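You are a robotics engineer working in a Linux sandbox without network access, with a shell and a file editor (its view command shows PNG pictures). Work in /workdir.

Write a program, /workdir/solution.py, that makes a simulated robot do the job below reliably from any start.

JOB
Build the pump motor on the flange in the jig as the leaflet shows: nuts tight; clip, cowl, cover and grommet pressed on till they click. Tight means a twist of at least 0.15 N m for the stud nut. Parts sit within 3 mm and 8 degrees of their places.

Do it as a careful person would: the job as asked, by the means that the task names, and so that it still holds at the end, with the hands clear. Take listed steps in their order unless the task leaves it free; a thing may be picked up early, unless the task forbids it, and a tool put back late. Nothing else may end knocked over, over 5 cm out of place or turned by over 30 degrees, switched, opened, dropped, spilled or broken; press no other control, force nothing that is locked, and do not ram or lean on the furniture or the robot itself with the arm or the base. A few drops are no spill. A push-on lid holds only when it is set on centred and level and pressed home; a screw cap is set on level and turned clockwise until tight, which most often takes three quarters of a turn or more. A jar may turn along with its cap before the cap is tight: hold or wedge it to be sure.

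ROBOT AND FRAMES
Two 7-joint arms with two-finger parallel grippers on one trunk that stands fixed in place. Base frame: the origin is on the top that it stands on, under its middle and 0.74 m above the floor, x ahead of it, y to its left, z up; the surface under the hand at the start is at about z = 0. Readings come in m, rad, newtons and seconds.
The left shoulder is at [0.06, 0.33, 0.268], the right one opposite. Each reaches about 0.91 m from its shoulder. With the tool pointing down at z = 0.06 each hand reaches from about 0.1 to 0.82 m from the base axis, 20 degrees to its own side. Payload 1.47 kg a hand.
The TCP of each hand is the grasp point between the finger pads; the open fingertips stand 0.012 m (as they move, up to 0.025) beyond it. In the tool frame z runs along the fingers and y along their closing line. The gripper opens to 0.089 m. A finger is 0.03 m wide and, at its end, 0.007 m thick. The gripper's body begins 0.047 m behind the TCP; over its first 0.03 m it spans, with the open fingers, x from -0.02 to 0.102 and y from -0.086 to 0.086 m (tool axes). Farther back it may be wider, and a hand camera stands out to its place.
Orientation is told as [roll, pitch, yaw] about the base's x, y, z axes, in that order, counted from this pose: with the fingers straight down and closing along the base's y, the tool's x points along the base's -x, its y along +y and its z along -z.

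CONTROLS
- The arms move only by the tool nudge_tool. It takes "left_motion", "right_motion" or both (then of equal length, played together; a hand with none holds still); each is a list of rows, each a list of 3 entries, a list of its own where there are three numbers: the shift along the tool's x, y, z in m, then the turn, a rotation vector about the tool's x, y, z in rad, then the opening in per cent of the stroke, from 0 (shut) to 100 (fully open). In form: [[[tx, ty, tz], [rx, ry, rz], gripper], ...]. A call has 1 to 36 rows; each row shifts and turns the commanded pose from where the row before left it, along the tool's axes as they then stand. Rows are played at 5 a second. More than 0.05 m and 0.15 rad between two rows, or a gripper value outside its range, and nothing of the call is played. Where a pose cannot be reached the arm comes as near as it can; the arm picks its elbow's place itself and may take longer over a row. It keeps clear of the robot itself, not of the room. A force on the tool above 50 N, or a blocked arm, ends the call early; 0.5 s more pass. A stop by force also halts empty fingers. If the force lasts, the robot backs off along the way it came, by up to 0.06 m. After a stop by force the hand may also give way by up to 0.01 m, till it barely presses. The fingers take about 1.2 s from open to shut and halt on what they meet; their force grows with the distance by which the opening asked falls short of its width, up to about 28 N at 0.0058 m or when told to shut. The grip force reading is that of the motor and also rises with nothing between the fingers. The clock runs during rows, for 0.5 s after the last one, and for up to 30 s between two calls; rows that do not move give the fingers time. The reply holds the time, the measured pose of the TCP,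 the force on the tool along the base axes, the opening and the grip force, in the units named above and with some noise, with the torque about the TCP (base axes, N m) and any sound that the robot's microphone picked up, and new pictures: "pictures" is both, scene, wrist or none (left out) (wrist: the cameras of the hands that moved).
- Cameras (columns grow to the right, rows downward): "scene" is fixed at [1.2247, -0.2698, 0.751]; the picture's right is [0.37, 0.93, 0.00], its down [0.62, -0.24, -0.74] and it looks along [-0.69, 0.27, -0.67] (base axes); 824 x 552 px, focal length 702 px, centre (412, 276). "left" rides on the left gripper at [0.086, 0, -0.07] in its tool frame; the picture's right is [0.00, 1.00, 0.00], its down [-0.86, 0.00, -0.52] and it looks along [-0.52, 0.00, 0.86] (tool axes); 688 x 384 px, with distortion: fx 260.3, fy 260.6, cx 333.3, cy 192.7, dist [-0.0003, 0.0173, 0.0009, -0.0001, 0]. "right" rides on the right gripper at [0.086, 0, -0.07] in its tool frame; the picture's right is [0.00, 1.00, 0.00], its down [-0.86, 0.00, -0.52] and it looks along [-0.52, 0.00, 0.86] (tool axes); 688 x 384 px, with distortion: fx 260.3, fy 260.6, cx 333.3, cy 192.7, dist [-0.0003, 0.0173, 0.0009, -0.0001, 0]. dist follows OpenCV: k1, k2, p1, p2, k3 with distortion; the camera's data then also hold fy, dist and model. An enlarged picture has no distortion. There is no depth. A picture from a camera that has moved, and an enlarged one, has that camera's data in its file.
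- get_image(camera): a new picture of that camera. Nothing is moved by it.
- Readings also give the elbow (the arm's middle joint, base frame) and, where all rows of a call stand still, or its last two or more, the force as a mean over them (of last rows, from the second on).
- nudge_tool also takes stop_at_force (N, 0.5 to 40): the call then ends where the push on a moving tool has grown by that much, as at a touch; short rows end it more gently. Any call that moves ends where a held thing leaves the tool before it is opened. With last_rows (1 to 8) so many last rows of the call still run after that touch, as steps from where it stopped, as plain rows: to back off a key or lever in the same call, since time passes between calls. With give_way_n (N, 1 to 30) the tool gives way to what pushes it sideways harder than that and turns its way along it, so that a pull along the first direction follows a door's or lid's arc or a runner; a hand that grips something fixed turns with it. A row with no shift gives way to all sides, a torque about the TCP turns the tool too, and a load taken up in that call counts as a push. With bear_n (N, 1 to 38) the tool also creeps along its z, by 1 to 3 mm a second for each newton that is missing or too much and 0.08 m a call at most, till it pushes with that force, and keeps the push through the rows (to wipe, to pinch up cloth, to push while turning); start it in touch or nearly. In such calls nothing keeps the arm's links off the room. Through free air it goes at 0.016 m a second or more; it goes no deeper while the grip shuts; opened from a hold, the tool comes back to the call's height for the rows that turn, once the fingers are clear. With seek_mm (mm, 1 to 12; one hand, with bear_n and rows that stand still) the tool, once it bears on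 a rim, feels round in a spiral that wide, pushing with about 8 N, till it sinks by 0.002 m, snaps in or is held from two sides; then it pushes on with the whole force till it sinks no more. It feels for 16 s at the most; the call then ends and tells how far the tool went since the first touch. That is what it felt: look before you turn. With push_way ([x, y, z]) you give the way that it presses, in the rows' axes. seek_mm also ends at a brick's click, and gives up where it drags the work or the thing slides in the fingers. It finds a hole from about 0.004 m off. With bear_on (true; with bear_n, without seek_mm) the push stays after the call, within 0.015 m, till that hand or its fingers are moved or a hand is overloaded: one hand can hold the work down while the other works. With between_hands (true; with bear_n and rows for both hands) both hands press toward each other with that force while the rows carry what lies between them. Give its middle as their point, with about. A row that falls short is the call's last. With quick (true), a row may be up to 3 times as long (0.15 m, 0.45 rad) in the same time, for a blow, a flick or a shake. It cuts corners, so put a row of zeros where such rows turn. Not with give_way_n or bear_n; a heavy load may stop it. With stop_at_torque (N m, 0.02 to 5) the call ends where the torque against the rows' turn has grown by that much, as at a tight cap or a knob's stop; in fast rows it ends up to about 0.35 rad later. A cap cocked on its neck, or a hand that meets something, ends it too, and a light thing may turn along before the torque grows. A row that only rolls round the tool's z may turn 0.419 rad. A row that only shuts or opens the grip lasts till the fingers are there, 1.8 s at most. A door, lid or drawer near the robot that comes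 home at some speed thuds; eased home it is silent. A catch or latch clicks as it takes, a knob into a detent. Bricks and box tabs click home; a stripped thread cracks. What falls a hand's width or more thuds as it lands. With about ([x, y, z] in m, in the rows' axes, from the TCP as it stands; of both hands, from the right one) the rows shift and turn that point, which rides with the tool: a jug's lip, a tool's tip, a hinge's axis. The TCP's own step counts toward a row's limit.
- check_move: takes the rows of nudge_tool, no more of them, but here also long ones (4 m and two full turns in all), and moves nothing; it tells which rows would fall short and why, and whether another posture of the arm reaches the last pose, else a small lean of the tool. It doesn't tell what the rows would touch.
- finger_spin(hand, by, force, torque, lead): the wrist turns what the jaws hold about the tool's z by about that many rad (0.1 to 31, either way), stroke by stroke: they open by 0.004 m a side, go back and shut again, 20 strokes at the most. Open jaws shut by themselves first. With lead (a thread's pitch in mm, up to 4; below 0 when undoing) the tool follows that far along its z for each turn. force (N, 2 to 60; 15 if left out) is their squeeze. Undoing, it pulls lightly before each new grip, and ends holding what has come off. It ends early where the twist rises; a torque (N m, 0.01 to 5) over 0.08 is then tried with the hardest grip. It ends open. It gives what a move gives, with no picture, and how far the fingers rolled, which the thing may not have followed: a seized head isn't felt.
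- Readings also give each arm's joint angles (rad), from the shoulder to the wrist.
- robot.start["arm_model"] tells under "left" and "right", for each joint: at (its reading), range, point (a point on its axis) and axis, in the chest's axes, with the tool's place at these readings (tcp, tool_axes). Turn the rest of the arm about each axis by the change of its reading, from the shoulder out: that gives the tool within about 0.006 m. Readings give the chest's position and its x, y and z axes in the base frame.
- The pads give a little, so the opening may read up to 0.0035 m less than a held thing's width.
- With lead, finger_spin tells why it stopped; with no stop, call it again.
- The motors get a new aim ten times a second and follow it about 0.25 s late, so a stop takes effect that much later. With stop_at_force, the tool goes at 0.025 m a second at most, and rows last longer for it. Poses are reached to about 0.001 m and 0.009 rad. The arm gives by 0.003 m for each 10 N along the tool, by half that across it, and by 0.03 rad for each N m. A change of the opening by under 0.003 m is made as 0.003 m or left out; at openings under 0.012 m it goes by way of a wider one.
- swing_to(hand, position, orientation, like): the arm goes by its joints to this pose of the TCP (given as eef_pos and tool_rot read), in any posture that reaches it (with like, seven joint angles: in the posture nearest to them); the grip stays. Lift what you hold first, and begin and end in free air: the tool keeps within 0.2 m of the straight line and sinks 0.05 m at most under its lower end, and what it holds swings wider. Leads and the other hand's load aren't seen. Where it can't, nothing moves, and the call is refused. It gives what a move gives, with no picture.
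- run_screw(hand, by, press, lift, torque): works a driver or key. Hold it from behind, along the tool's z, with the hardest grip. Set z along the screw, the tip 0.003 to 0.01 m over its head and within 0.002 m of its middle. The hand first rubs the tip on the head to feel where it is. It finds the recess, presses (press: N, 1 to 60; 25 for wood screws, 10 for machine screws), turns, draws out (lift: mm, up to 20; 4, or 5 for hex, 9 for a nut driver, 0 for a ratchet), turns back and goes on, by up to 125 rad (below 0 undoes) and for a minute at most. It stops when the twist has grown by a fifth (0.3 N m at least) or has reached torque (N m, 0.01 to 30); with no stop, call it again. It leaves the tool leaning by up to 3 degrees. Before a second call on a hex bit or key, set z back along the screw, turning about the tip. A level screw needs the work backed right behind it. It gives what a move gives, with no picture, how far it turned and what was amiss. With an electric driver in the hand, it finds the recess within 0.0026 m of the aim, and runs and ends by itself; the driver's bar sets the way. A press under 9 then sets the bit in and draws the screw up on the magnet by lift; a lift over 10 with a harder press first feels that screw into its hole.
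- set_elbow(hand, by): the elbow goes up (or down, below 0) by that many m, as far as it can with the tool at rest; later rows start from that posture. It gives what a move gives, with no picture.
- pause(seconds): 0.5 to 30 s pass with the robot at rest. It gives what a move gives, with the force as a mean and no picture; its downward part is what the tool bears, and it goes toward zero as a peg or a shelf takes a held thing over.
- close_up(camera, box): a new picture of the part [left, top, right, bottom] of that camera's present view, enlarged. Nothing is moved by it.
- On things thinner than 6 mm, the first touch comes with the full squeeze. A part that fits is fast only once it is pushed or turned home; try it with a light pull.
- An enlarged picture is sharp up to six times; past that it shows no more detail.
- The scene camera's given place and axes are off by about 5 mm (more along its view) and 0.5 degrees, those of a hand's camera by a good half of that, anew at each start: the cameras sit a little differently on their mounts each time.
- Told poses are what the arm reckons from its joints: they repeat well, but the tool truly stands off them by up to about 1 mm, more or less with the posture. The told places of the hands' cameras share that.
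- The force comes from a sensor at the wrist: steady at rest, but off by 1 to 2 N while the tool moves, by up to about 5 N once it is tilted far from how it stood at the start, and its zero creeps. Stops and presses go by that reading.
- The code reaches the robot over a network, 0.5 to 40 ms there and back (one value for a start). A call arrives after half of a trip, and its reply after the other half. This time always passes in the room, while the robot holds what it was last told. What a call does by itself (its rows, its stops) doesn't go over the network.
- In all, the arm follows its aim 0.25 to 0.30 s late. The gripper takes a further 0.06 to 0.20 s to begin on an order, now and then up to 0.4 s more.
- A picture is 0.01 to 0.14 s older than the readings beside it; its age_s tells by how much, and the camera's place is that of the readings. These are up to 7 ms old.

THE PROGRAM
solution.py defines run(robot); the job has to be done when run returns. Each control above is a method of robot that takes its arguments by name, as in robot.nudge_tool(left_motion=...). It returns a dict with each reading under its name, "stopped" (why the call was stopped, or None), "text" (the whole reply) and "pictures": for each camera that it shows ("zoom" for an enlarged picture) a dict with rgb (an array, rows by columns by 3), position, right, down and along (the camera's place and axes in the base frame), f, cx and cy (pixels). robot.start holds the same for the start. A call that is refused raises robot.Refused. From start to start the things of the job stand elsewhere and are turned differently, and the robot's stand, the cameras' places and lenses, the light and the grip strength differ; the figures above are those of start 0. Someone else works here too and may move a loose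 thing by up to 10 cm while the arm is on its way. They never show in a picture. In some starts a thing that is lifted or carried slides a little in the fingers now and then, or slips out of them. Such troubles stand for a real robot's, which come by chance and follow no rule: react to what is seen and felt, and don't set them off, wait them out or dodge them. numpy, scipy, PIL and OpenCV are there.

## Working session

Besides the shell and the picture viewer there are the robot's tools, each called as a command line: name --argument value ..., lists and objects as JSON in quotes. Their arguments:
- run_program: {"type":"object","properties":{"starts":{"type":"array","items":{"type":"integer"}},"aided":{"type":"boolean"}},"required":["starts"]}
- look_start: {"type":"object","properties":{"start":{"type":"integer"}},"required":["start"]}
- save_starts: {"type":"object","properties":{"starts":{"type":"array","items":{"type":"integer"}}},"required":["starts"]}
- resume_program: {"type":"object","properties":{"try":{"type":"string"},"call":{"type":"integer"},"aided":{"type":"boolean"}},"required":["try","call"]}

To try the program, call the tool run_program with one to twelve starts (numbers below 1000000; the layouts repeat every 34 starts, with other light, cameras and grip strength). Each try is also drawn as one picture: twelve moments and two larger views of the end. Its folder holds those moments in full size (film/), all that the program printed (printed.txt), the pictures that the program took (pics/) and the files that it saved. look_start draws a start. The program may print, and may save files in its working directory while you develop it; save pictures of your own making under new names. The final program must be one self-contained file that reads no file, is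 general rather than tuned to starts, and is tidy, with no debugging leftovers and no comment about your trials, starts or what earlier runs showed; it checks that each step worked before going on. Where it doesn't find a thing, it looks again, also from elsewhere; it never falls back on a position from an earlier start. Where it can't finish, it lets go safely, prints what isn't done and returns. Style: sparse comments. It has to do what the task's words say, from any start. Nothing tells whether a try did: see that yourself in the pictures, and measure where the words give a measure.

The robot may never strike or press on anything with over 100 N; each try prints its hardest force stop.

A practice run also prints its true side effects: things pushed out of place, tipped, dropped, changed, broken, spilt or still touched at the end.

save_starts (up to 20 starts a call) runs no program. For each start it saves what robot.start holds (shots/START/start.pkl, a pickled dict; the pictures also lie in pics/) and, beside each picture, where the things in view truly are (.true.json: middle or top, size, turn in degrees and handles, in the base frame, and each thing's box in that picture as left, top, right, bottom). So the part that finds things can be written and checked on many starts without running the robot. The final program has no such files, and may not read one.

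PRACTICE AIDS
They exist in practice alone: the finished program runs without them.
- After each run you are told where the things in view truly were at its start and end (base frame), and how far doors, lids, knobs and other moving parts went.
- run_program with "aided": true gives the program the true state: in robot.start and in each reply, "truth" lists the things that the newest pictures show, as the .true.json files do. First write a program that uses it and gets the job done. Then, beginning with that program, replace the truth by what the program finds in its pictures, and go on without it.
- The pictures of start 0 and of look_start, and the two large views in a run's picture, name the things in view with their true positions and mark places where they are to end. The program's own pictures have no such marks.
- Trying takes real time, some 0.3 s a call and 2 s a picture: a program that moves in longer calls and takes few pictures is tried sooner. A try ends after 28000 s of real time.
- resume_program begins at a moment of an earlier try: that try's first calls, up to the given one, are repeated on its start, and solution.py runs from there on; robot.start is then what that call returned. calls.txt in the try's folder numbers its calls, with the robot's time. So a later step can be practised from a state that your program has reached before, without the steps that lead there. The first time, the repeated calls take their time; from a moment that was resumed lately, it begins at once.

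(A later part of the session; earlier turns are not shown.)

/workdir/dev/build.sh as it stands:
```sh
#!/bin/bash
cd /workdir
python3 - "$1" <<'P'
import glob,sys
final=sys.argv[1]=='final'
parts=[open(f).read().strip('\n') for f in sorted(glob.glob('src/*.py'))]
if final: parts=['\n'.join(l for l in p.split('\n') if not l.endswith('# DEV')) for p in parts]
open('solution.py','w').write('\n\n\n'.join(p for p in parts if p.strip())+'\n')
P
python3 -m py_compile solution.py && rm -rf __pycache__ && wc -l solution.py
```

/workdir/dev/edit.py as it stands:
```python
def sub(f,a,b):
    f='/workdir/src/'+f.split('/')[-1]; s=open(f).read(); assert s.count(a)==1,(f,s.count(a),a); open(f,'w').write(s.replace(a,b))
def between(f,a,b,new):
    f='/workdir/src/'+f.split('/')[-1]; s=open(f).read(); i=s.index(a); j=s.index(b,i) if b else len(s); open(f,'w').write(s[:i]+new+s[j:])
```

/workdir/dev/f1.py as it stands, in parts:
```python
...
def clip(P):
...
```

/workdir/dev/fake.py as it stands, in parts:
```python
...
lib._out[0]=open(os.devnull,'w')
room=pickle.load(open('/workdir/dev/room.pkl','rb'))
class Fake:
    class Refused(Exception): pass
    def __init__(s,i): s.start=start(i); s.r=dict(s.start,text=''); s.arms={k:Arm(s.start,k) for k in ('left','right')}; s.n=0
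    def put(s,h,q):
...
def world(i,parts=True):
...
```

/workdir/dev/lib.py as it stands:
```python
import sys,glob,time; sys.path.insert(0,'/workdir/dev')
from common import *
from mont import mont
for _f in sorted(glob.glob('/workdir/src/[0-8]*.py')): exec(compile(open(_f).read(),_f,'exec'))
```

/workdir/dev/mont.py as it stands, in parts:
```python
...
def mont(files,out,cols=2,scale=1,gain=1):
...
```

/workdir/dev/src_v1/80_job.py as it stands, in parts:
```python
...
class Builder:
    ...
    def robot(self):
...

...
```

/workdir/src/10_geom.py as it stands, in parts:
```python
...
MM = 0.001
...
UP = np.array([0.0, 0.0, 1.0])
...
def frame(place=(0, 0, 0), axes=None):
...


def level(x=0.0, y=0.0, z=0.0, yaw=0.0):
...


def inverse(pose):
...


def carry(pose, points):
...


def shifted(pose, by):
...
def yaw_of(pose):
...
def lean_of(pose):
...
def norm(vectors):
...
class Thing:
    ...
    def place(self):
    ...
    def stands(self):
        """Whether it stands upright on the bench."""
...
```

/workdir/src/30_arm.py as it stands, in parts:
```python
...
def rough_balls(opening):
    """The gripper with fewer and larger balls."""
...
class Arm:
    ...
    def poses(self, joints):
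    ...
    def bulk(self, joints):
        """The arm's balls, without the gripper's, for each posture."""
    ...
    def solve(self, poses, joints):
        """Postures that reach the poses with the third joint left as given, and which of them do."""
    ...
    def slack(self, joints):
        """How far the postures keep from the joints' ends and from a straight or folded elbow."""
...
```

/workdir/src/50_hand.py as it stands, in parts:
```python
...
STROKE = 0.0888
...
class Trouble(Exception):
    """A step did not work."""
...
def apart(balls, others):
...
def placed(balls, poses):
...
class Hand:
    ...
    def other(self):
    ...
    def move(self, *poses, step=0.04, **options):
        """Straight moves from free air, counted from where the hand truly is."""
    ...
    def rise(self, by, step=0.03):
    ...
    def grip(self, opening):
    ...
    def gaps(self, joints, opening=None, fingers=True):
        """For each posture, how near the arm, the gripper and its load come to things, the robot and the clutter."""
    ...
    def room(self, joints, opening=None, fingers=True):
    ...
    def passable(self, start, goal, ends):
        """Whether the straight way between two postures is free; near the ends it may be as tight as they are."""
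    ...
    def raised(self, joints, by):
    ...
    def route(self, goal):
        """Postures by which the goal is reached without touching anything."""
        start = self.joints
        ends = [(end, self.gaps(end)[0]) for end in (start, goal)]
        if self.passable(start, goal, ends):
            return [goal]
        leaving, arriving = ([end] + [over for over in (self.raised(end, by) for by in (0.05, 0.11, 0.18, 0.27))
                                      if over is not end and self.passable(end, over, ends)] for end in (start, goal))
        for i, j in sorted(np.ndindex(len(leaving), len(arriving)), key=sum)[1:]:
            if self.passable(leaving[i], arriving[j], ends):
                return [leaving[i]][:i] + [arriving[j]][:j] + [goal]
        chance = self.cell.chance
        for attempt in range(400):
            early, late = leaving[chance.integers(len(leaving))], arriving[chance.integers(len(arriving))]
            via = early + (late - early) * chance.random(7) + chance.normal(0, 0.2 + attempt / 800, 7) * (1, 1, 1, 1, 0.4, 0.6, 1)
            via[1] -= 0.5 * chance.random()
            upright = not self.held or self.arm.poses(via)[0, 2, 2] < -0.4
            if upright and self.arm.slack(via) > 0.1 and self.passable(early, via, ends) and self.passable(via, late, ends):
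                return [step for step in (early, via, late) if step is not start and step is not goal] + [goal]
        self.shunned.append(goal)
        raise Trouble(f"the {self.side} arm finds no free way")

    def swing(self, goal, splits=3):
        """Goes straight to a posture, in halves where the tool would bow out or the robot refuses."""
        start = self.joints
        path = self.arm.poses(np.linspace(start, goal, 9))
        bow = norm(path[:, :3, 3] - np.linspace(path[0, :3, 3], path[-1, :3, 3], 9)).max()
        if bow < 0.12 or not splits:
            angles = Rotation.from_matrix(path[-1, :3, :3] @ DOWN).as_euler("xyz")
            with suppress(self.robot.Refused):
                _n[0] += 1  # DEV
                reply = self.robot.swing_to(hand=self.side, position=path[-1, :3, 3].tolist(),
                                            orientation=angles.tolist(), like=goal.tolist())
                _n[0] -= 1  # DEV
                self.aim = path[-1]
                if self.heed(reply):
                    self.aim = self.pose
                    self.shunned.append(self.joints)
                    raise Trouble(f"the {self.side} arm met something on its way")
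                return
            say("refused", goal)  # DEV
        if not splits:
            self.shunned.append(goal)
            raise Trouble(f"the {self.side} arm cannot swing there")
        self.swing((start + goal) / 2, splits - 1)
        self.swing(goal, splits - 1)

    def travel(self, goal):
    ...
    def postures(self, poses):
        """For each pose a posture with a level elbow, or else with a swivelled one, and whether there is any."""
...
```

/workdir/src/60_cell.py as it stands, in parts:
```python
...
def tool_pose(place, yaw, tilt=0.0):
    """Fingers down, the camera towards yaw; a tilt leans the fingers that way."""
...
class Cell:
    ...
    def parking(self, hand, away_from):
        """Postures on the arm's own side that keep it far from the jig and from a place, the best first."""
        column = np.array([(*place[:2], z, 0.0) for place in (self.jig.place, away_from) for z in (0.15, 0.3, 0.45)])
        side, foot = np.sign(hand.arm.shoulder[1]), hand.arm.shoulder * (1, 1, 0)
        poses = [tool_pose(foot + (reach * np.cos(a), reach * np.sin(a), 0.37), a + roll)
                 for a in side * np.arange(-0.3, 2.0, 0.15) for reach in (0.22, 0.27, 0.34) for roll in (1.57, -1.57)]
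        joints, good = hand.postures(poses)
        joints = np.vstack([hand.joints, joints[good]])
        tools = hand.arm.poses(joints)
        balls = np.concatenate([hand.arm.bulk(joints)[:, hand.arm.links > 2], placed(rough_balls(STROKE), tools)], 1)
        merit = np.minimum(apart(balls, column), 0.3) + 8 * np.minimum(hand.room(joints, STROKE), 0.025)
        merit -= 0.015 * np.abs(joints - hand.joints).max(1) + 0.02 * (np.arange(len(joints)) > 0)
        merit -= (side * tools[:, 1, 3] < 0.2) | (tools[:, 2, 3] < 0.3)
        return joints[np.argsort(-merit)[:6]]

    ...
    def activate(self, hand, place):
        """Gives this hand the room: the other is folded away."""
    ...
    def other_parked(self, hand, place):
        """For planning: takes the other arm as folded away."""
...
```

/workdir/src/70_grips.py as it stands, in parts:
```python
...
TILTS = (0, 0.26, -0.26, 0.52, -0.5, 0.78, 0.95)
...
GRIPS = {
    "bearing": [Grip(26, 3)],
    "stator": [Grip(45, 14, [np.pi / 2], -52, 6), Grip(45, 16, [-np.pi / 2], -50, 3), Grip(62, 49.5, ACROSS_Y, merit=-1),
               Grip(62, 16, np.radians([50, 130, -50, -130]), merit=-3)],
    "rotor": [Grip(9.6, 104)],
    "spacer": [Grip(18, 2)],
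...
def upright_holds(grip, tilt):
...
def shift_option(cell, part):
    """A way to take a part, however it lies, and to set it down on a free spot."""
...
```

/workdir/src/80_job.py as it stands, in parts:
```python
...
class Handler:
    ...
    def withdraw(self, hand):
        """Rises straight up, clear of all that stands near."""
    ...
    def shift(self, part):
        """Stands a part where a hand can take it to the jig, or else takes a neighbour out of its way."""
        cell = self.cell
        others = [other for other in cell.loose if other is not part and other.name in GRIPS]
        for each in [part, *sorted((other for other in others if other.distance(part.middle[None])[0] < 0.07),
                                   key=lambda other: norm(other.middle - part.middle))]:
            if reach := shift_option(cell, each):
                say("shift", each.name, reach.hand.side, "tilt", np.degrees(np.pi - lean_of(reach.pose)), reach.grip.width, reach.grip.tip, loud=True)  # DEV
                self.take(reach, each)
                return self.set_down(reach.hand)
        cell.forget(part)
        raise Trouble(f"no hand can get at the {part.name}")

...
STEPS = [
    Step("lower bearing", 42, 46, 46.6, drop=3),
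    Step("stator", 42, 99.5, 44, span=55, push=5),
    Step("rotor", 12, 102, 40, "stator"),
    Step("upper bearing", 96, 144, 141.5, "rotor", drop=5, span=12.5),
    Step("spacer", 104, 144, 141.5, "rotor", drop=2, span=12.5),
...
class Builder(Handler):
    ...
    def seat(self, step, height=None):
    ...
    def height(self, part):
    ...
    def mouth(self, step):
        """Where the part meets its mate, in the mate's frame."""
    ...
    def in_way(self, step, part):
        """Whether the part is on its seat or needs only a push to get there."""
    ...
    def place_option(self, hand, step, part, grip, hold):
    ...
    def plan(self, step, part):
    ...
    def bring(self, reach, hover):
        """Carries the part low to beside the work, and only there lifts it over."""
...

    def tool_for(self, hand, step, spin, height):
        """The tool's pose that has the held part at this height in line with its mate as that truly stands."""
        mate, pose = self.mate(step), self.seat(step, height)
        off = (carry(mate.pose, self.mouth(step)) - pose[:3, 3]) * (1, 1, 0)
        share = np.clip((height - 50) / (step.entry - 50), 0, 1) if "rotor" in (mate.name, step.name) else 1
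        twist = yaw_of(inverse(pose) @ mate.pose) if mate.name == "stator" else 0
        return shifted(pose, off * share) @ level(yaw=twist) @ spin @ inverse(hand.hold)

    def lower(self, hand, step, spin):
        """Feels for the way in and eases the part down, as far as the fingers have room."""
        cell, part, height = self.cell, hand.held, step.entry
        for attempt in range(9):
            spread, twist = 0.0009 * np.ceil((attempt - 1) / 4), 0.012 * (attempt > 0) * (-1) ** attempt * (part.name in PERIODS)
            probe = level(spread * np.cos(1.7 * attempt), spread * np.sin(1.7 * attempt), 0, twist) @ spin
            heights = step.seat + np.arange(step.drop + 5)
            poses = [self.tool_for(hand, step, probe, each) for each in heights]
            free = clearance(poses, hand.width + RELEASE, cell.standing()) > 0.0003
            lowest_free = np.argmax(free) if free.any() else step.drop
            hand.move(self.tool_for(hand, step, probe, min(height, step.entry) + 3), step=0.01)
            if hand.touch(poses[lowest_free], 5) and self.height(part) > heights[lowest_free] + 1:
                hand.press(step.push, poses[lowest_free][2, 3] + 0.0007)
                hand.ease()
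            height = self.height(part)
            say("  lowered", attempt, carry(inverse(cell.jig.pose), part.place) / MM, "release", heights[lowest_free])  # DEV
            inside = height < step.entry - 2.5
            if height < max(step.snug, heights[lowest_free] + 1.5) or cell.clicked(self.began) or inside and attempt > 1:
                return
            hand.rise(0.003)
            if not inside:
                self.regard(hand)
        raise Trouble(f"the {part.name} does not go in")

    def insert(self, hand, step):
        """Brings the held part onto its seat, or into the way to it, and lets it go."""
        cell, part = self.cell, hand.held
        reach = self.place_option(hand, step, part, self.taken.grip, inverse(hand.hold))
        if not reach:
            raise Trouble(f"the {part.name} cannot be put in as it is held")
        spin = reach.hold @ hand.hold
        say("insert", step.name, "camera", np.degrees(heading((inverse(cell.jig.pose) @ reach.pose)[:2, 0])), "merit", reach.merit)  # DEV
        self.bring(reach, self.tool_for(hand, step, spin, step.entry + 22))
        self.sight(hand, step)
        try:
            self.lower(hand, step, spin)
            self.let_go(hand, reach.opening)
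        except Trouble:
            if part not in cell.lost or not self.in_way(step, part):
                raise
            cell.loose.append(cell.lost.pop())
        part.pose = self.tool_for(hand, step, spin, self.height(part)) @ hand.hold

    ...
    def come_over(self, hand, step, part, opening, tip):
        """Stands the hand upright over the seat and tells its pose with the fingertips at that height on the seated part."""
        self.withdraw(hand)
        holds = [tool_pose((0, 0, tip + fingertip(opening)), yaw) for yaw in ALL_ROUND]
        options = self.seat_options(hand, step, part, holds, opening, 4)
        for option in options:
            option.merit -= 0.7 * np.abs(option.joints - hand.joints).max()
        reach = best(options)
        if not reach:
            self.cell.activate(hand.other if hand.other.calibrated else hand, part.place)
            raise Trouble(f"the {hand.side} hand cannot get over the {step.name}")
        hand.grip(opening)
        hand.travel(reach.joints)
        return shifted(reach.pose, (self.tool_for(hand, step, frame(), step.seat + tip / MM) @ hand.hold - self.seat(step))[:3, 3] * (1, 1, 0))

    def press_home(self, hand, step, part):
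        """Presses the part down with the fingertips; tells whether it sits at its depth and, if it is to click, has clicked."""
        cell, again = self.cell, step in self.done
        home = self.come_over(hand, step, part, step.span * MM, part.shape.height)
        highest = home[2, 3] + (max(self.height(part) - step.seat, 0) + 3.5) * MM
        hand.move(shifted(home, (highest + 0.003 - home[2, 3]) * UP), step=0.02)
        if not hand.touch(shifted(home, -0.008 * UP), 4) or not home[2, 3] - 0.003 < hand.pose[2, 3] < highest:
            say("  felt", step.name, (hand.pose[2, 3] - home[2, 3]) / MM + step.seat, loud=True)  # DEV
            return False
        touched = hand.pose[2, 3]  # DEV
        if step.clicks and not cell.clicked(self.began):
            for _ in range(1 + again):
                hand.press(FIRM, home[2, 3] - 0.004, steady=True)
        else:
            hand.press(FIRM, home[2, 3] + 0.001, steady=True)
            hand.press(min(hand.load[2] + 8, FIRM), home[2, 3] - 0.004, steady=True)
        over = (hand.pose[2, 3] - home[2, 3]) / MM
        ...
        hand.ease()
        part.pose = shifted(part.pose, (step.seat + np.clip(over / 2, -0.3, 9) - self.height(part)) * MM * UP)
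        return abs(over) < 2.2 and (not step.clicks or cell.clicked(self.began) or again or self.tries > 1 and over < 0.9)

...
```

```bash
cd /workdir && cat > /tmp/e2.py <<'EOF'
import sys; sys.path.insert(0,'/workdir/dev')
from edit import *
f='80_job.py'
between(f,'''    def tool_for(self''','''    def lower(self''','''    def line_up(self, step, height):
        """The part's pose at this height, in line with its mate as that truly stands."""
        mate, pose = self.mate(step), self.seat(step, height)
        off = (carry(mate.pose, self.mouth(step)) - pose[:3, 3]) * (1, 1, 0)
        share = np.clip((height - 50) / (step.entry - 50), 0, 1) if "rotor" in (mate.name, step.name) else 1
        return shifted(pose, off * share) @ level(yaw=yaw_of(inverse(pose) @ mate.pose) if mate.name == "stator" else 0)

''')
sub(f,'''            poses = [self.tool_for(hand, step, probe, each) for each in heights]
''','''            poses = [self.line_up(step, each) @ probe for each in heights]
''')
sub(f,'''twist) @ spin
''','''twist) @ spin @ inverse(hand.hold)
''')
sub(f,'''self.tool_for(hand, step, probe, min(height, step.entry) + 3), step''','''self.line_up(step, min(height, step.entry) + 3) @ probe, step''')
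sub(f,'''self.tool_for(hand, step, spin, step.entry + 22))''','''self.line_up(step, step.entry + 22) @ reach.hold)''')
sub(f,'''self.tool_for(hand, step, spin, self.height(part)) @ hand.hold''','''self.line_up(step, self.height(part))''')
sub(f,'''        return shifted(reach.pose, (self.tool_for(hand, step, frame(), step.seat + tip / MM) @ hand.hold - self.seat(step))[:3, 3] * (1, 1, 0))''',
'''        return shifted(reach.pose, (self.line_up(step, step.entry) - self.seat(step, step.entry))[:3, 3])''')
sub(f,'''        part.pose = shifted(part.pose, (step.seat + np.clip(over / 2, -0.3, 9) - self.height(part)) * MM * UP)
''','''        part.pose = self.line_up(step, step.seat)
''')
sub(f,'''        cell = self.cell
        self.tries += 1
        if not self.in_way(step, part) or self.tries % 3''','''        cell, inside = self.cell, self.in_way(step, part)
        self.tries += inside
        if not inside or self.tries % 3''')
EOF
python3 /tmp/e2.py && dev/build.sh
cat > dev/t7.py <<'EOF'
from fake import *
for i in map(int,sys.argv[1:]):
    c=world(i); b=Builder(c); out=[]; t=time.time()
    for h in c.hands: h.calibrated=True
    try:
        c.activate(c.hands[0],c.jig.place); c.activate(c.hands[1],c.jig.place)
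        for st in STEPS:
            if st.label.startswith('tight'): continue
            ps=sorted([p for p in c.loose if p.name==st.name],key=lambda p:norm(p.place-c.jig.place))
            if not ps: out.append(st.name+':none'); c.built.append(Thing(st.name,b.seat(st))); continue
            p=ps[0]; t1=time.time(); r=b.plan(st,p)
            if not r:
                got=shift_option(c,p)
                if got: out.append(f'{st.name}:move{p.place[:2].round(2)} t%.0f w%.0f/%.0f'%(np.degrees(np.pi-lean_of(got.pose)),got.grip.width,got.grip.tip))
                else: out.append(f'{st.name}:NO{p.place[:2].round(2)}')
                r=got
            else:
                tl=np.degrees(np.pi-lean_of(r.pose))
                if tl>1: out.append('%s t%.0f'%(st.name,tl))
            if time.time()-t1>8: out.append('%s slow %.0f'%(st.name,time.time()-t1))
            if r:
                h=r.hand
                try:
                    c.activate(h,p.place); h.grip(r.opening); h.travel(r.joints)
                    h.move(r.pose); h.grip(r.grip.width*MM); h.held,h.hold,h.width=p,inverse(h.pose)@p.pose,h.opening; h.asked=0; b.taken=r
                    heed=h.heed
                    def hd(reply,h=h):
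                        c.readings=reply; reply[h.side+'_opening']=h.width if h.held else reply[h.side+'_opening']
                        if h.held: h.held.pose=h.pose@h.hold
                    h.heed=hd
                    h.rise(0.02); b.withdraw(h)
                    pr=b.place_option(h,st,p,r.grip,inverse(h.hold))
                    if pr:
                        n=c.robot.n; mv=h.move; used=[]
                        h.move=lambda *a,**k:(used.append(len(a)),mv(*a,**k))
                        z=h.pose[2,3]; b.bring(pr,b.line_up(st,st.entry+22)@pr.hold); del h.move
                        if used[0]==1 and pr.pose[2,3]+pr.rise-z>.03: out.append(st.name+':direct')
                        h.move(pr.pose)
                    h.held=None; h.asked=h.opening; p.pose=b.seat(st)
                    if pr:
                        op,tip=(.033,.009) if st.name=='nut' else (st.span*MM,p.shape.height)
                        b.come_over(h,st,p,op,tip)
                    b.withdraw(h)
                except Trouble as e: out.append(f'{st.name}:{e}'); h.held=None
            c.loose.remove(p); p.pose=b.seat(st); c.built.append(p)
    except Trouble as e: out.append(str(e))
    print(i,'%.0fs'%(time.time()-t),c.robot.n,out,flush=True)
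EOF
sed -i "s/s.r=dict(s.start,text='')/s.r=dict(s.start,text='',stopped=None)/" dev/fake.py
cd dev; export OMP_NUM_THREADS=1; (python3 t7.py 0 1 2 3 4 5 6 7 8 9 > /tmp/a.txt 2>&1 &  python3 t7.py 10 11 12 13 14 15 16 17 18 19 > /tmp/b.txt 2>&1; wait); cat /tmp/a.txt /tmp/b.txt
```

```text
2338 solution.py
0 20s 75 ['seal t30', 'cowl:move[0.86 0.03] t45 w60/20', 'capacitor t15', 'cover t15', 'grommet:none']
1 18s 66 ['stator t30', 'capacitor t15', 'grommet:none']
2 17s 68 ['seal t15', 'capacitor t15', 'grommet:none']
3 21s 59 ['bearing t15', 'nut t15', 'cowl:move[ 0.04 -0.21] t45 w60/20', 'cowl:the right arm finds no free way', 'capacitor t15', 'grommet:none']
4 19s 70 ['connector:direct', 'capacitor t15', 'grommet:none']
5 20s 69 ['stator:move[ 0.82 -0.28] t45 w45/16', 'seal t15', 'capacitor t30', 'grommet:none']
6 20s 72 ['rotor:move[0.05 0.16] t29 w10/104', 'bearing t15', 'clip t30', 'cowl:move[ 0.87 -0.03] t45 w60/20', 'connector t15', 'capacitor t15', 'grommet:none']
7 20s 77 ['seal t15', 'cowl t30', 'capacitor t15', 'cover:move[ 0.85 -0.07] t45 w51/5', 'grommet:none']
8 20s 72 ['bearing t15', 'clip t15', 'connector:direct', 'capacitor t15', 'cover:move[ 0.17 -0.3 ] t38 w33/12', 'grommet:none']
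9 21s 71 ['fan:move[0.89 0.1 ] t45 w48/2', 'capacitor t15', 'grommet:none']
10 25s 64 ['clip:move[0.07 0.06] t52 w18/6', 'cowl t30', 'capacitor t15', 'cover t15', 'cover:the right arm finds no free way', 'grommet:none']
11 19s 77 ['bearing t30', 'connector t30', 'capacitor t15', 'grommet:none']
12 21s 62 ['stator:move[0.84 0.03] t45 w62/50', 'bearing t15', 'clip:NO[ 0.03 -0.23]', 'capacitor t15', 'grommet:none']
13 19s 68 ['rotor t30', 'spacer t15', 'nut t15', 'connector:move[ 0.88 -0.27] t60 w14/19', 'capacitor t15', 'grommet:none']
14 22s 75 ['rotor:move[0.08 0.02] t30 w32/59', 'nut t15', 'fan t15', 'connector t30', 'capacitor t15', 'grommet:none']
15 16s 68 ['bearing:move[ 0.18 -0.22] t30 w26/3', 'capacitor t15', 'capacitor:direct', 'grommet:none']
16 18s 75 ['bearing:move[ 0.84 -0.04] t45 w26/3', 'clip t15', 'capacitor:move[ 0.92 -0.2 ] t45 w20/24', 'grommet:none']
17 19s 76 ['spacer:move[ 0.47 -0.22] t45 w18/2', 'nut t30', 'seal t15', 'capacitor t15', 'capacitor:direct', 'grommet:none']
18 19s 68 ['fan:move[0.88 0.08] t45 w48/2', 'connector t15', 'capacitor t15', 'grommet:none']
19 18s 68 ['cowl t15', 'capacitor t15', 'grommet:none']
```

```bash
cd /workdir/dev && python3 - <<'EOF'
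from mont import mont
mont(['/workdir/shots/%d/pics/000_scene.png'%i for i in (3,10,12,17)],'/workdir/pics/m.png',2,1)
EOF
```

```text
(no output)
```

View /workdir/pics/m.png

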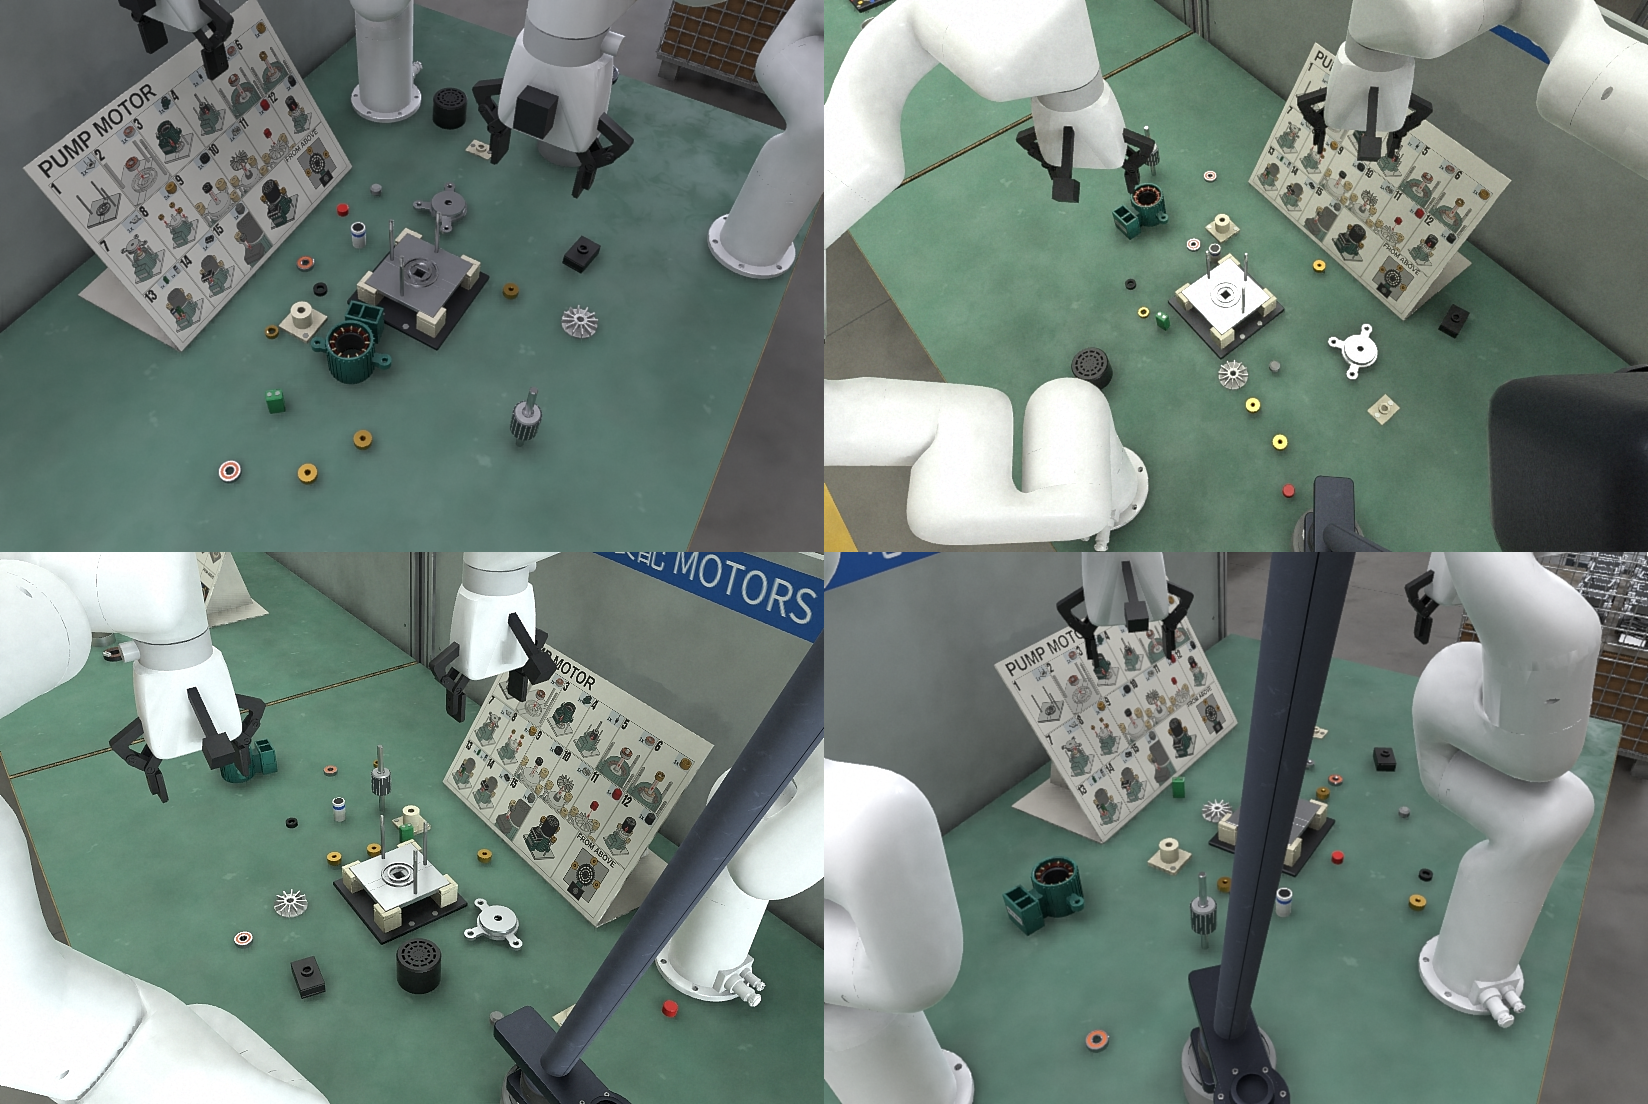

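```bash
cd /workdir/dev && cat > t9.py <<'EOF'
from fake import *
def setup(i,name):
    c=world(i); b=Builder(c)
    for h in c.hands: h.calibrated=True
    c.activate(c.hands[0],c.jig.place); c.activate(c.hands[1],c.jig.place)
    for st in STEPS:
        if st.label.startswith('tight'): continue
        ps=sorted([p for p in c.loose if p.name==st.name],key=lambda p:norm(p.place-c.jig.place))
        if st.name==name: return c,b,st,ps[0]
        if ps: c.loose.remove(ps[0])
        c.built.append(Thing(st.name,b.seat(st)))
if __name__=='__main__':
    c,b,st,p=setup(int(sys.argv[1]),sys.argv[2]); print(p.place)
    for h in c.hands:
        with c.other_parked(h,p.place):
            print(h.side,'other parked',h.other.supposed.round(2))
            for tilt in TILTS:
                g=GRIPS[p.name][0]; poses=p.pose@np.array(upright_holds(g,tilt)); q,good=h.postures(poses)
                if not good.any(): print('  ',tilt,'no IK'); continue
                G=h.gaps(q[good],g.width*MM+.006,False); k=G.min(1).argmax()
                hi,ok=h.arm.solve(np.array([shifted(T,.066*UP) for T in poses[good]]),q[good]); H=h.gaps(hi,g.width*MM+.006); k2=np.minimum(G.min(1)-.004,H.min(1)-.012-~ok).argmax()
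                print('  ',tilt,good.sum(),'low',(G[k2]/MM).round(),'high',(H[k2]/MM).round(),ok[k2],q[good][k2].round(2))
EOF
python3 t9.py 12 clip; python3 t9.py 3 cowl; python3 t9.py 10 cover
```

```text
[ 0.029 -0.234  0.   ]
left other parked [ 0.   -0.86  0.    2.31 -0.    1.69 -1.57]
   0 24 low [  50.   50.   65.  -80.  412.   93. 1000.] high [  50.   50.   65.  -87.  407.   31. 1000.] True [ 1.63  0.59  0.    1.84 -0.    0.71  2.24]
   0.26 24 low [  50.   32.   65.  -41.  397.   93. 1000.] high [  50.   37.   65.  -46.  394.   31. 1000.] True [ 1.65  0.51  0.    2.03 -0.41  0.43  1.04]
   -0.26 24 low [  50.   36.   65.  -26.  385.   73. 1000.] high [  50.   42.   65.  -42.  385.   31. 1000.] True [ 1.63  0.5   0.    2.07 -0.31  0.34 -2.45]
   0.52 22 low [  50.   40.   65.  -19.  369.   82. 1000.] high [  50.   44.   65.  -16.  367.   32. 1000.] True [ 1.57  0.49  0.    2.11 -1.33  0.18  1.63]
   -0.5 22 low [  50.   12.   65.  -12.  392.   46. 1000.] high [  50.   15.   65.   -5.  388.   32. 1000.] True [ 1.71  0.52  0.    2.03 -0.96  0.52 -1.3 ]
   0.78 18 low [  50.   50.   65.   12.  397.   58. 1000.] high [  50.   50.   65.  -19.  391.   32. 1000.] True [ 1.39  0.61  0.    1.93  1.15  0.86 -2.31]
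   0.95 16 low [  26.   -4.   65.   38.  326.   39. 1000.] high [  48.    1.   65.  -16.  326.   31. 1000.] True [ 1.53  0.47  0.    2.22  2.39  0.58 -2.77]
right other parked [-0.15 -0.86  0.    2.31 -0.    1.69 -1.57]
   0 no IK
   0.26 no IK
   -0.26 no IK
   0.52 no IK
   -0.5 no IK
   0.78 no IK
   0.95 no IK
[ 0.041 -0.208  0.   ]
left other parked [-0.15 -0.86  0.    2.31  0.    1.69  1.57]
   0 24 low [  50.   50.   65.  -69.  398.  106. 1000.] high [  40.   50.   65.  -68.  394.   49. 1000.] True [ 1.61  0.49  0.    1.96 -0.    0.69  1.8 ]
   0.26 24 low [  50.   37.   65.  -27.  379.  106. 1000.] high [  41.   46.   65.  -24.  377.   50. 1000.] True [ 1.6   0.4   0.    2.2  -0.2   0.29  0.41]
   -0.26 24 low [  30.   37.   65.   -8.  353.   86. 1000.] high [  41.   46.   65.  -24.  353.   50. 1000.] True [ 1.6   0.4   0.    2.2  -0.2   0.29 -2.73]
   0.52 24 low [  44.   27.   65.   19.  362.   95. 1000.] high [  41.   43.   65.  -10.  361.   50. 1000.] True [ 1.62  0.4   0.    2.2   1.26  0.27 -1.73]
   -0.5 24 low [  43.   30.   65.   14.  369.   60. 1000.] high [  41.   25.   65.   -2.  366.   50. 1000.] True [ 1.64  0.41  0.    2.17 -1.08  0.4  -1.37]
   0.78 21 low [  39.   50.   65.   30.  391.   72. 1000.] high [  40.   50.   65.  -16.  385.   49. 1000.] True [ 1.34  0.58  0.    1.93  1.01  0.98 -2.34]
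   0.95 18 low [  -1.  -13.   65.   40.  298.   54. 1000.] high [  40.   -7.   65.   -8.  298.   49. 1000.] True [ 1.54  0.38  0.    2.32  2.55  0.55 -2.84]
right other parked [-0.15 -0.45  0.    2.07  0.    1.53 -1.57]
   0 no IK
   0.26 no IK
   -0.26 no IK
   0.52 no IK
   -0.5 no IK
   0.78 4 low [  39.   42.   65.  203.   40.   72. 1000.] high [  40.   33.   65.  202.   26.   49. 1000.] True [ 1.8  -0.08 -0.5   2.85  0.22  1.12 -2.98]
   0.95 6 low [  37.   50.   65.  341.   36.   54. 1000.] high [  40.   -4.   65.  323.   13.   49. 1000.] True [ 1.28 -0.03 -0.5   2.93  0.51  1.15 -2.99]
[ 0.385 -0.225  0.   ]
left other parked [-1.35 -0.86  0.    2.31  0.    1.69 -1.57]
   0 2 low [  -3.   12.   65.  133.  448.   92. 1000.] high [  18.   33.   65.  134.  443.   46. 1000.] True [ 1.04  0.83  0.    1.42 -0.    0.9  -1.05]
   0.26 2 low [   2.   43.   65.   96.  451.   92. 1000.] high [  29.   50.   65.   97.  442.   46. 1000.] True [ 1.11  0.95  0.    1.17 -0.23  1.17  2.27]
   -0.26 2 low [  18.   43.   65.   96.  451.   73. 1000.] high [  33.   50.   65.   97.  445.   46. 1000.] True [ 1.11  0.95  0.    1.17 -0.23  1.17 -0.88]
   0.52 2 low [   5.   50.   65.   50.  431.   81. 1000.] high [  31.   50.   65.   56.  418.   46. 1000.] True [ 1.19  1.21  0.    0.74 -0.4   1.54  2.32]
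   -0.5 2 low [  40.   50.   65.   54.  448.   46. 1000.] high [  31.   50.   65.   60.  426.   47. 1000.] True [ 1.18  1.18  0.    0.79 -0.39  1.5  -0.82]
   0.78 1 low [ -33.  -10.   65.  199.  429.   58. 1000.] high [ -18.   22.   65.  179.  424.   46. 1000.] True [ 0.85  0.76  0.    1.67  1.16  0.81 -2.13]
   0.95 1 low [ -37.  -15.   65.  210.  427.   40. 1000.] high [ -21.   17.   65.  198.  421.   46. 1000.] True [ 0.79  0.8   0.    1.66  1.33  0.94 -2.3 ]
right other parked [-0.9  -0.45  0.    2.07 -0.    1.53 -1.57]
   0 2 low [  -3.   12.   65.  409.  200.   92. 1000.] high [  18.   33.   65.  423.  199.   46. 1000.] True [0.31 0.03 0.   2.71 0.   0.4  2.41]
   0.26 2 low [   2.   43.   65.  411.  201.   92. 1000.] high [  29.   50.   65.  427.  200.   46. 1000.] True [ 0.36 -0.01  0.    2.8   0.84  0.22 -1.5 ]
   -0.26 2 low [  18.   43.   65.  411.  190.   73. 1000.] high [  33.   50.   65.  427.  190.   46. 1000.] True [ 0.36 -0.01  0.    2.8   0.84  0.22  1.64]
   0.52 2 low [   5.   50.   65.  410.  177.   81. 1000.] high [  31.   50.   65.  426.  176.   47. 1000.] True [ 0.27 -0.01  0.    2.78  1.61  0.36 -2.32]
   -0.5 2 low [  40.   50.   65.  410.  179.   46. 1000.] high [  31.   50.   65.  427.  178.   47. 1000.] True [ 0.29 -0.01  0.    2.77  1.58  0.34  0.87]
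   0.78 2 low [  30.   50.   65.  410.  155.   58. 1000.] high [  33.   50.   65.  412.  156.   46. 1000.] True [ 0.04  0.03  0.    2.82  1.82  0.66 -2.73]
   0.95 2 low [  50.   43.   65.  416.  145.   40. 1000.] high [  36.   43.   65.  402.  144.   46. 1000.] True [-0.13  0.11  0.    2.83  1.82  0.89 -2.9 ]
```

```bash
cd /workdir/dev && cat > /tmp/e3.py <<'EOF'
import sys; sys.path.insert(0,'/workdir/dev')
from edit import *
f='60_cell.py'
between(f,'''        column = np.array''','''        merit -= 0.015''','''        column = np.array([(*place[:2], z, 0.0) for place in (self.jig.place, away_from) for z in (0.15, 0.25, 0.35, 0.45)])
        side, foot = np.sign(hand.arm.shoulder[1]), hand.arm.shoulder * (1, 1, 0)
        poses = [tool_pose(foot + (reach * np.cos(a), reach * np.sin(a), 0.37), a + roll)
                 for a in side * np.arange(-0.3, 2.6, 0.15) for reach in (0.22, 0.27, 0.34, 0.42) for roll in (1.57, -1.57)]
        joints, good = hand.postures(poses)
        joints = np.vstack([hand.joints, joints[good]])
        tools, arm, links = hand.arm.poses(joints), hand.arm.bulk(joints), hand.arm.links
        balls = np.concatenate([arm[:, links > 2], placed(rough_balls(STROKE), tools)], 1)
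        merit = np.minimum(apart(balls, column), 0.3) + 3 * np.minimum(apart(arm[:, links == 2], column), 0.1)
        merit += 12 * np.minimum(hand.room(joints, STROKE), 0.025)
''')
EOF
python3 /tmp/e3.py; python3 t9.py 12 clip | head -8; python3 t9.py 3 cowl | head -8;  sed -i 's/except Trouble as e: out.append(f.{st.name}:{e}.); h.held=None/except Trouble as e: out.append(f"{st.name}:{e} {__import__(\x27traceback\x27).extract_tb(e.__traceback__)[1].name} held={bool(h.held)} {h.joints.round(2)}->{h.shunned[-1].round(2)}"); h.held=None; h.shunned.clear()/' t7.py; python3 t7.py 3 10 12
```

```text
[ 0.029 -0.234  0.   ]
left other parked [-0.15 -0.86  0.    2.31 -0.    1.69 -1.57]
   0 24 low [  50.   50.   65.  -87.  399.   93. 1000.] high [  50.   50.   65.  -97.  392.   31. 1000.] True [ 1.63  0.59  0.    1.84 -0.    0.71  2.76]
   0.26 24 low [  50.   36.   65.  -30.  392.   93. 1000.] high [  50.   50.   65.  -44.  390.   31. 1000.] True [ 1.63  0.49  0.    2.1   0.11  0.29 -0.22]
   -0.26 24 low [  50.   37.   65.  -28.  376.   73. 1000.] high [  50.   46.   65.  -44.  376.   31. 1000.] True [ 1.63  0.49  0.    2.1  -0.13  0.29 -2.88]
   0.52 22 low [  50.   40.   65.  -19.  369.   82. 1000.] high [  50.   44.   65.  -15.  367.   32. 1000.] True [ 1.57  0.49  0.    2.11 -1.33  0.18  1.63]
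   -0.5 22 low [  49.   45.   65.   -3.  371.   46. 1000.] high [  50.   43.   65.    0.  369.   32. 1000.] True [ 1.57  0.49  0.    2.12 -1.23  0.18 -1.6 ]
   0.78 18 low [  50.   50.   65.   12.  397.   58. 1000.] high [  50.   50.   65.  -10.  391.   32. 1000.] True [ 1.39  0.61  0.    1.93  1.15  0.86 -2.31]
[ 0.041 -0.208  0.   ]
left other parked [-0.15 -0.86  0.    2.31  0.    1.69  1.57]
   0 24 low [  50.   50.   65.  -69.  398.  106. 1000.] high [  40.   50.   65.  -68.  394.   49. 1000.] True [ 1.61  0.49  0.    1.96 -0.    0.69  1.8 ]
   0.26 24 low [  50.   37.   65.  -27.  379.  106. 1000.] high [  41.   46.   65.  -24.  377.   50. 1000.] True [ 1.6   0.4   0.    2.2  -0.2   0.29  0.41]
   -0.26 24 low [  30.   37.   65.   -8.  353.   86. 1000.] high [  41.   46.   65.  -24.  353.   50. 1000.] True [ 1.6   0.4   0.    2.2  -0.2   0.29 -2.73]
   0.52 24 low [  44.   27.   65.   19.  362.   95. 1000.] high [  41.   43.   65.  -10.  361.   50. 1000.] True [ 1.62  0.4   0.    2.2   1.26  0.27 -1.73]
   -0.5 24 low [  43.   30.   65.   14.  369.   60. 1000.] high [  41.   25.   65.   -2.  366.   50. 1000.] True [ 1.64  0.41  0.    2.17 -1.08  0.4  -1.37]
   0.78 21 low [  39.   50.   65.   30.  391.   72. 1000.] high [  40.   50.   65.  -16.  385.   49. 1000.] True [ 1.34  0.58  0.    1.93  1.01  0.98 -2.34]
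3 27s 59 ['bearing t15', 'nut t15', 'cowl:move[ 0.04 -0.21] t29 w60/20', 'cowl:the left arm finds no free way travel held=False [-0.6  -0.19  0.    1.84  0.    1.49 -1.57]->[ 1.59  0.28  0.    2.26 -0.98  0.27 -1.76]', 'capacitor t15', 'grommet:none']
10 27s 62 ['clip:move[0.07 0.06] t52 w18/6', 'cowl t15', 'capacitor t15', 'cover t15', 'cover:the right arm finds no free way travel held=False [ 1.07  0.56  0.    1.24  0.    1.34 -1.27]->[ 0.29 -0.21  0.    2.83  0.5   0.38  1.93]', 'grommet:none']
12 23s 61 ['stator:move[0.84 0.03] t45 w62/50', 'bearing t15', 'clip:NO[ 0.03 -0.23]', 'capacitor t15', 'grommet:none']
```

```bash
cd /workdir/dev && cat > /tmp/e4.py <<'EOF'
import sys; sys.path.insert(0,'/workdir/dev')
from edit import *
f='60_cell.py'
sub(f,'''        joints = np.vstack([hand.joints, joints[good]])
''','''        swivelled = [(a - swivel, 0, swivel, 1.7, 0, np.pi - 1.7, 1.57)
                     for a in side * np.sign(hand.arm.axes[0, 2]) * np.arange(-0.3, 1, 0.15) for swivel in (-1.5, -0.8, 0.8, 1.5)]
        joints = np.vstack([hand.joints, joints[good], swivelled])
''')
sub(f,'''np.arange(-0.3, 2.6, 0.15) for reach in (0.22, 0.27, 0.34, 0.42)''','''np.arange(-0.3, 2.0, 0.15) for reach in (0.22, 0.27, 0.34)''')
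f='50_hand.py'
between(f,'''        leaving, arriving = (''','''        self.shunned.append(goal)
        raise Trouble(f"the {self.side} arm finds''','''        sides = [[[end]] + [[end, over] for over in (self.raised(end, by) for by in (0.05, 0.11, 0.18, 0.27))
                            if over is not end and self.passable(end, over, ends)] for end in (start, goal)]
        for i, j in sorted(np.ndindex(*map(len, sides)), key=sum)[1:]:
            if self.passable(sides[0][i][-1], sides[1][j][-1], ends):
                return sides[0][i][1:] + sides[1][j][::-1]
        chance = self.cell.chance
        for attempt in range(900):
            early, late = paths = [side[int(len(side) * chance.random() ** 2)] for side in sides]
            share = chance.random(7) if attempt < 60 or attempt % 3 == 2 else attempt % 3
            via = early[-1] + (late[-1] - early[-1]) * share + chance.normal(0, 0.1 + 0.3 * chance.random(), 7) * (1, 1, 0.7, 1, 0.6, 0.6, 1)
            via[1] -= 0.4 * chance.random() * (attempt < 60 or attempt % 3 == 2)
            if self.arm.slack(via) < 0.1 or self.held and self.arm.poses(via)[0, 2, 2] > -0.4 or self.room(via)[0] < 0.012:
                continue
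            reached = [self.passable(path[-1], via, ends) for path in paths]
            if all(reached):
                return self.shortened([*early, via, *late[::-1]], ends)
            for side, path, good in zip(sides, paths, reached):
                side += [[*path, via]] * good
''')
sub(f,'''    def swing(self''','''    def shortened(self, path, ends):
        """The path without its first posture, and without those that can be passed by."""
        if len(path) < 2:
            return []
        farthest = next(i for i in range(len(path) - 1, 0, -1) if i == 1 or self.passable(path[0], path[i], ends))
        return [path[farthest], *self.shortened(path[farthest:], ends)]

    def swing(self''')
EOF
python3 /tmp/e4.py; python3 t9.py 12 clip | head -8; python3 t9.py 3 cowl | head -8;  python3 t7.py 3 10 12
```

```text
[ 0.029 -0.234  0.   ]
left other parked [-1.5   0.    1.5   1.7   0.    1.44  1.57]
   0 24 low [  50.   50.   65.  -11.  412.   93. 1000.] high [  50.   50.   65.  -12.  407.   31. 1000.] True [ 1.63  0.59  0.    1.84 -0.    0.71 -0.38]
   0.26 24 low [  50.   47.   65.    6.  397.   93. 1000.] high [  50.   50.   65.    2.  394.   31. 1000.] True [ 1.61  0.51  0.    2.04  0.4   0.42 -1.02]
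   -0.26 24 low [  50.   39.   65.   10.  384.   73. 1000.] high [  50.   50.   65.   10.  384.   31. 1000.] True [1.62 0.5  0.   2.08 0.3  0.34 2.49]
   0.52 22 low [  50.   40.   65.    7.  381.   82. 1000.] high [  50.   50.   65.    9.  378.   32. 1000.] True [ 1.61  0.49  0.    2.09  1.18  0.34 -1.75]
   -0.5 22 low [  49.   45.   65.   30.  371.   46. 1000.] high [  50.   43.   65.   16.  369.   32. 1000.] True [ 1.57  0.49  0.    2.12 -1.23  0.18 -1.6 ]
   0.78 18 low [  50.   49.   65.   21.  384.   58. 1000.] high [  50.   50.   65.   13.  378.   32. 1000.] True [ 1.45  0.54  0.    2.06  1.43  0.68 -2.32]
[ 0.041 -0.208  0.   ]
left other parked [-1.5   0.    1.5   1.7   0.    1.44  1.57]
   0 24 low [  50.   50.   65.   12.  398.  106. 1000.] high [  40.   50.   65.    9.  394.   49. 1000.] True [ 1.61  0.49  0.    1.96 -0.    0.69 -2.13]
   0.26 24 low [  50.   50.   65.   24.  386.  106. 1000.] high [  41.   50.   65.   17.  383.   50. 1000.] True [ 1.57  0.43  0.    2.11  0.44  0.47 -1.23]
   -0.26 24 low [  49.   37.   65.   29.  355.   86. 1000.] high [  41.   50.   65.   30.  355.   50. 1000.] True [1.61 0.4  0.   2.19 0.25 0.31 2.62]
   0.52 24 low [  44.   27.   65.   19.  362.   95. 1000.] high [  41.   43.   65.   22.  361.   50. 1000.] True [ 1.62  0.4   0.    2.2   1.26  0.27 -1.73]
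   -0.5 24 low [  29.   28.   65.   50.  357.   60. 1000.] high [  41.   35.   65.   35.  355.   50. 1000.] True [ 1.57  0.4   0.    2.21 -1.22  0.23 -1.52]
   0.78 21 low [  39.   17.   65.   40.  333.   72. 1000.] high [  40.   37.   65.   26.  333.   49. 1000.] True [ 1.53  0.39  0.    2.23  1.9   0.45 -2.41]
3 19s 66 ['bearing t15', 'nut t15', 'cowl t15', 'capacitor t15', 'grommet:none']
10 23s 70 ['clip:move[0.07 0.06] t52 w18/6', 'cowl t15', 'capacitor t15', 'cover t15', 'grommet:none']
12 22s 72 ['stator:move[0.84 0.03] t45 w62/50', 'bearing t15', 'clip t15', 'capacitor t15', 'grommet:none']
```

```bash
cd /workdir/dev; export OMP_NUM_THREADS=1; (python3 t7.py 0 1 2 4 5 6 7 8 9 > /tmp/a.txt 2>&1 &  python3 t7.py 11 13 14 15 16 17 18 19 > /tmp/b.txt 2>&1; wait); cat /tmp/a.txt /tmp/b.txt; ./build.sh; python3 -m pyflakes ../solution.py 2>/dev/null | head
```

```text
0 21s 80 ['cowl:move[0.86 0.03] t45 w60/20', 'capacitor t15', 'cover t15', 'grommet:none']
1 17s 66 ['stator t30', 'capacitor t15', 'grommet:none']
2 17s 69 ['seal t15', 'capacitor t15', 'grommet:none']
4 18s 69 ['connector:direct', 'capacitor t15', 'grommet:none']
5 21s 70 ['stator:move[ 0.82 -0.28] t45 w45/16', 'seal t15', 'capacitor t30', 'grommet:none']
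6 20s 76 ['bearing t15', 'clip t30', 'cowl:move[ 0.87 -0.03] t45 w60/20', 'connector t15', 'capacitor t15', 'grommet:none']
7 20s 77 ['seal t15', 'cowl t30', 'capacitor t15', 'cover:move[ 0.85 -0.07] t45 w51/5', 'grommet:none']
8 20s 73 ['connector:direct', 'capacitor t15', 'cover:move[ 0.17 -0.3 ] t15 w33/5', 'grommet:none']
9 19s 69 ['fan:move[0.89 0.1 ] t45 w48/2', 'capacitor t15', 'grommet:none']
11 18s 73 ['connector t30', 'capacitor t15', 'grommet:none']
13 20s 69 ['rotor t30', 'spacer t15', 'nut t15', 'connector:move[ 0.88 -0.27] t60 w14/19', 'capacitor t15', 'grommet:none']
14 20s 75 ['rotor:move[0.08 0.02] t30 w32/59', 'fan t15', 'connector t30', 'capacitor t15', 'grommet:none']
15 15s 75 ['capacitor t15', 'capacitor:direct', 'grommet:none']
16 19s 75 ['bearing:move[ 0.84 -0.04] t45 w26/3', 'clip t15', 'capacitor:move[ 0.92 -0.2 ] t45 w20/24', 'grommet:none']
17 21s 74 ['spacer:move[ 0.47 -0.22] t45 w18/2', 'seal t15', 'capacitor t15', 'capacitor:direct', 'grommet:none']
18 19s 67 ['fan:move[0.88 0.08] t45 w48/2', 'connector t15', 'capacitor t15', 'grommet:none']
19 18s 73 ['cowl t15', 'capacitor t15', 'grommet:none']
2353 solution.py
```

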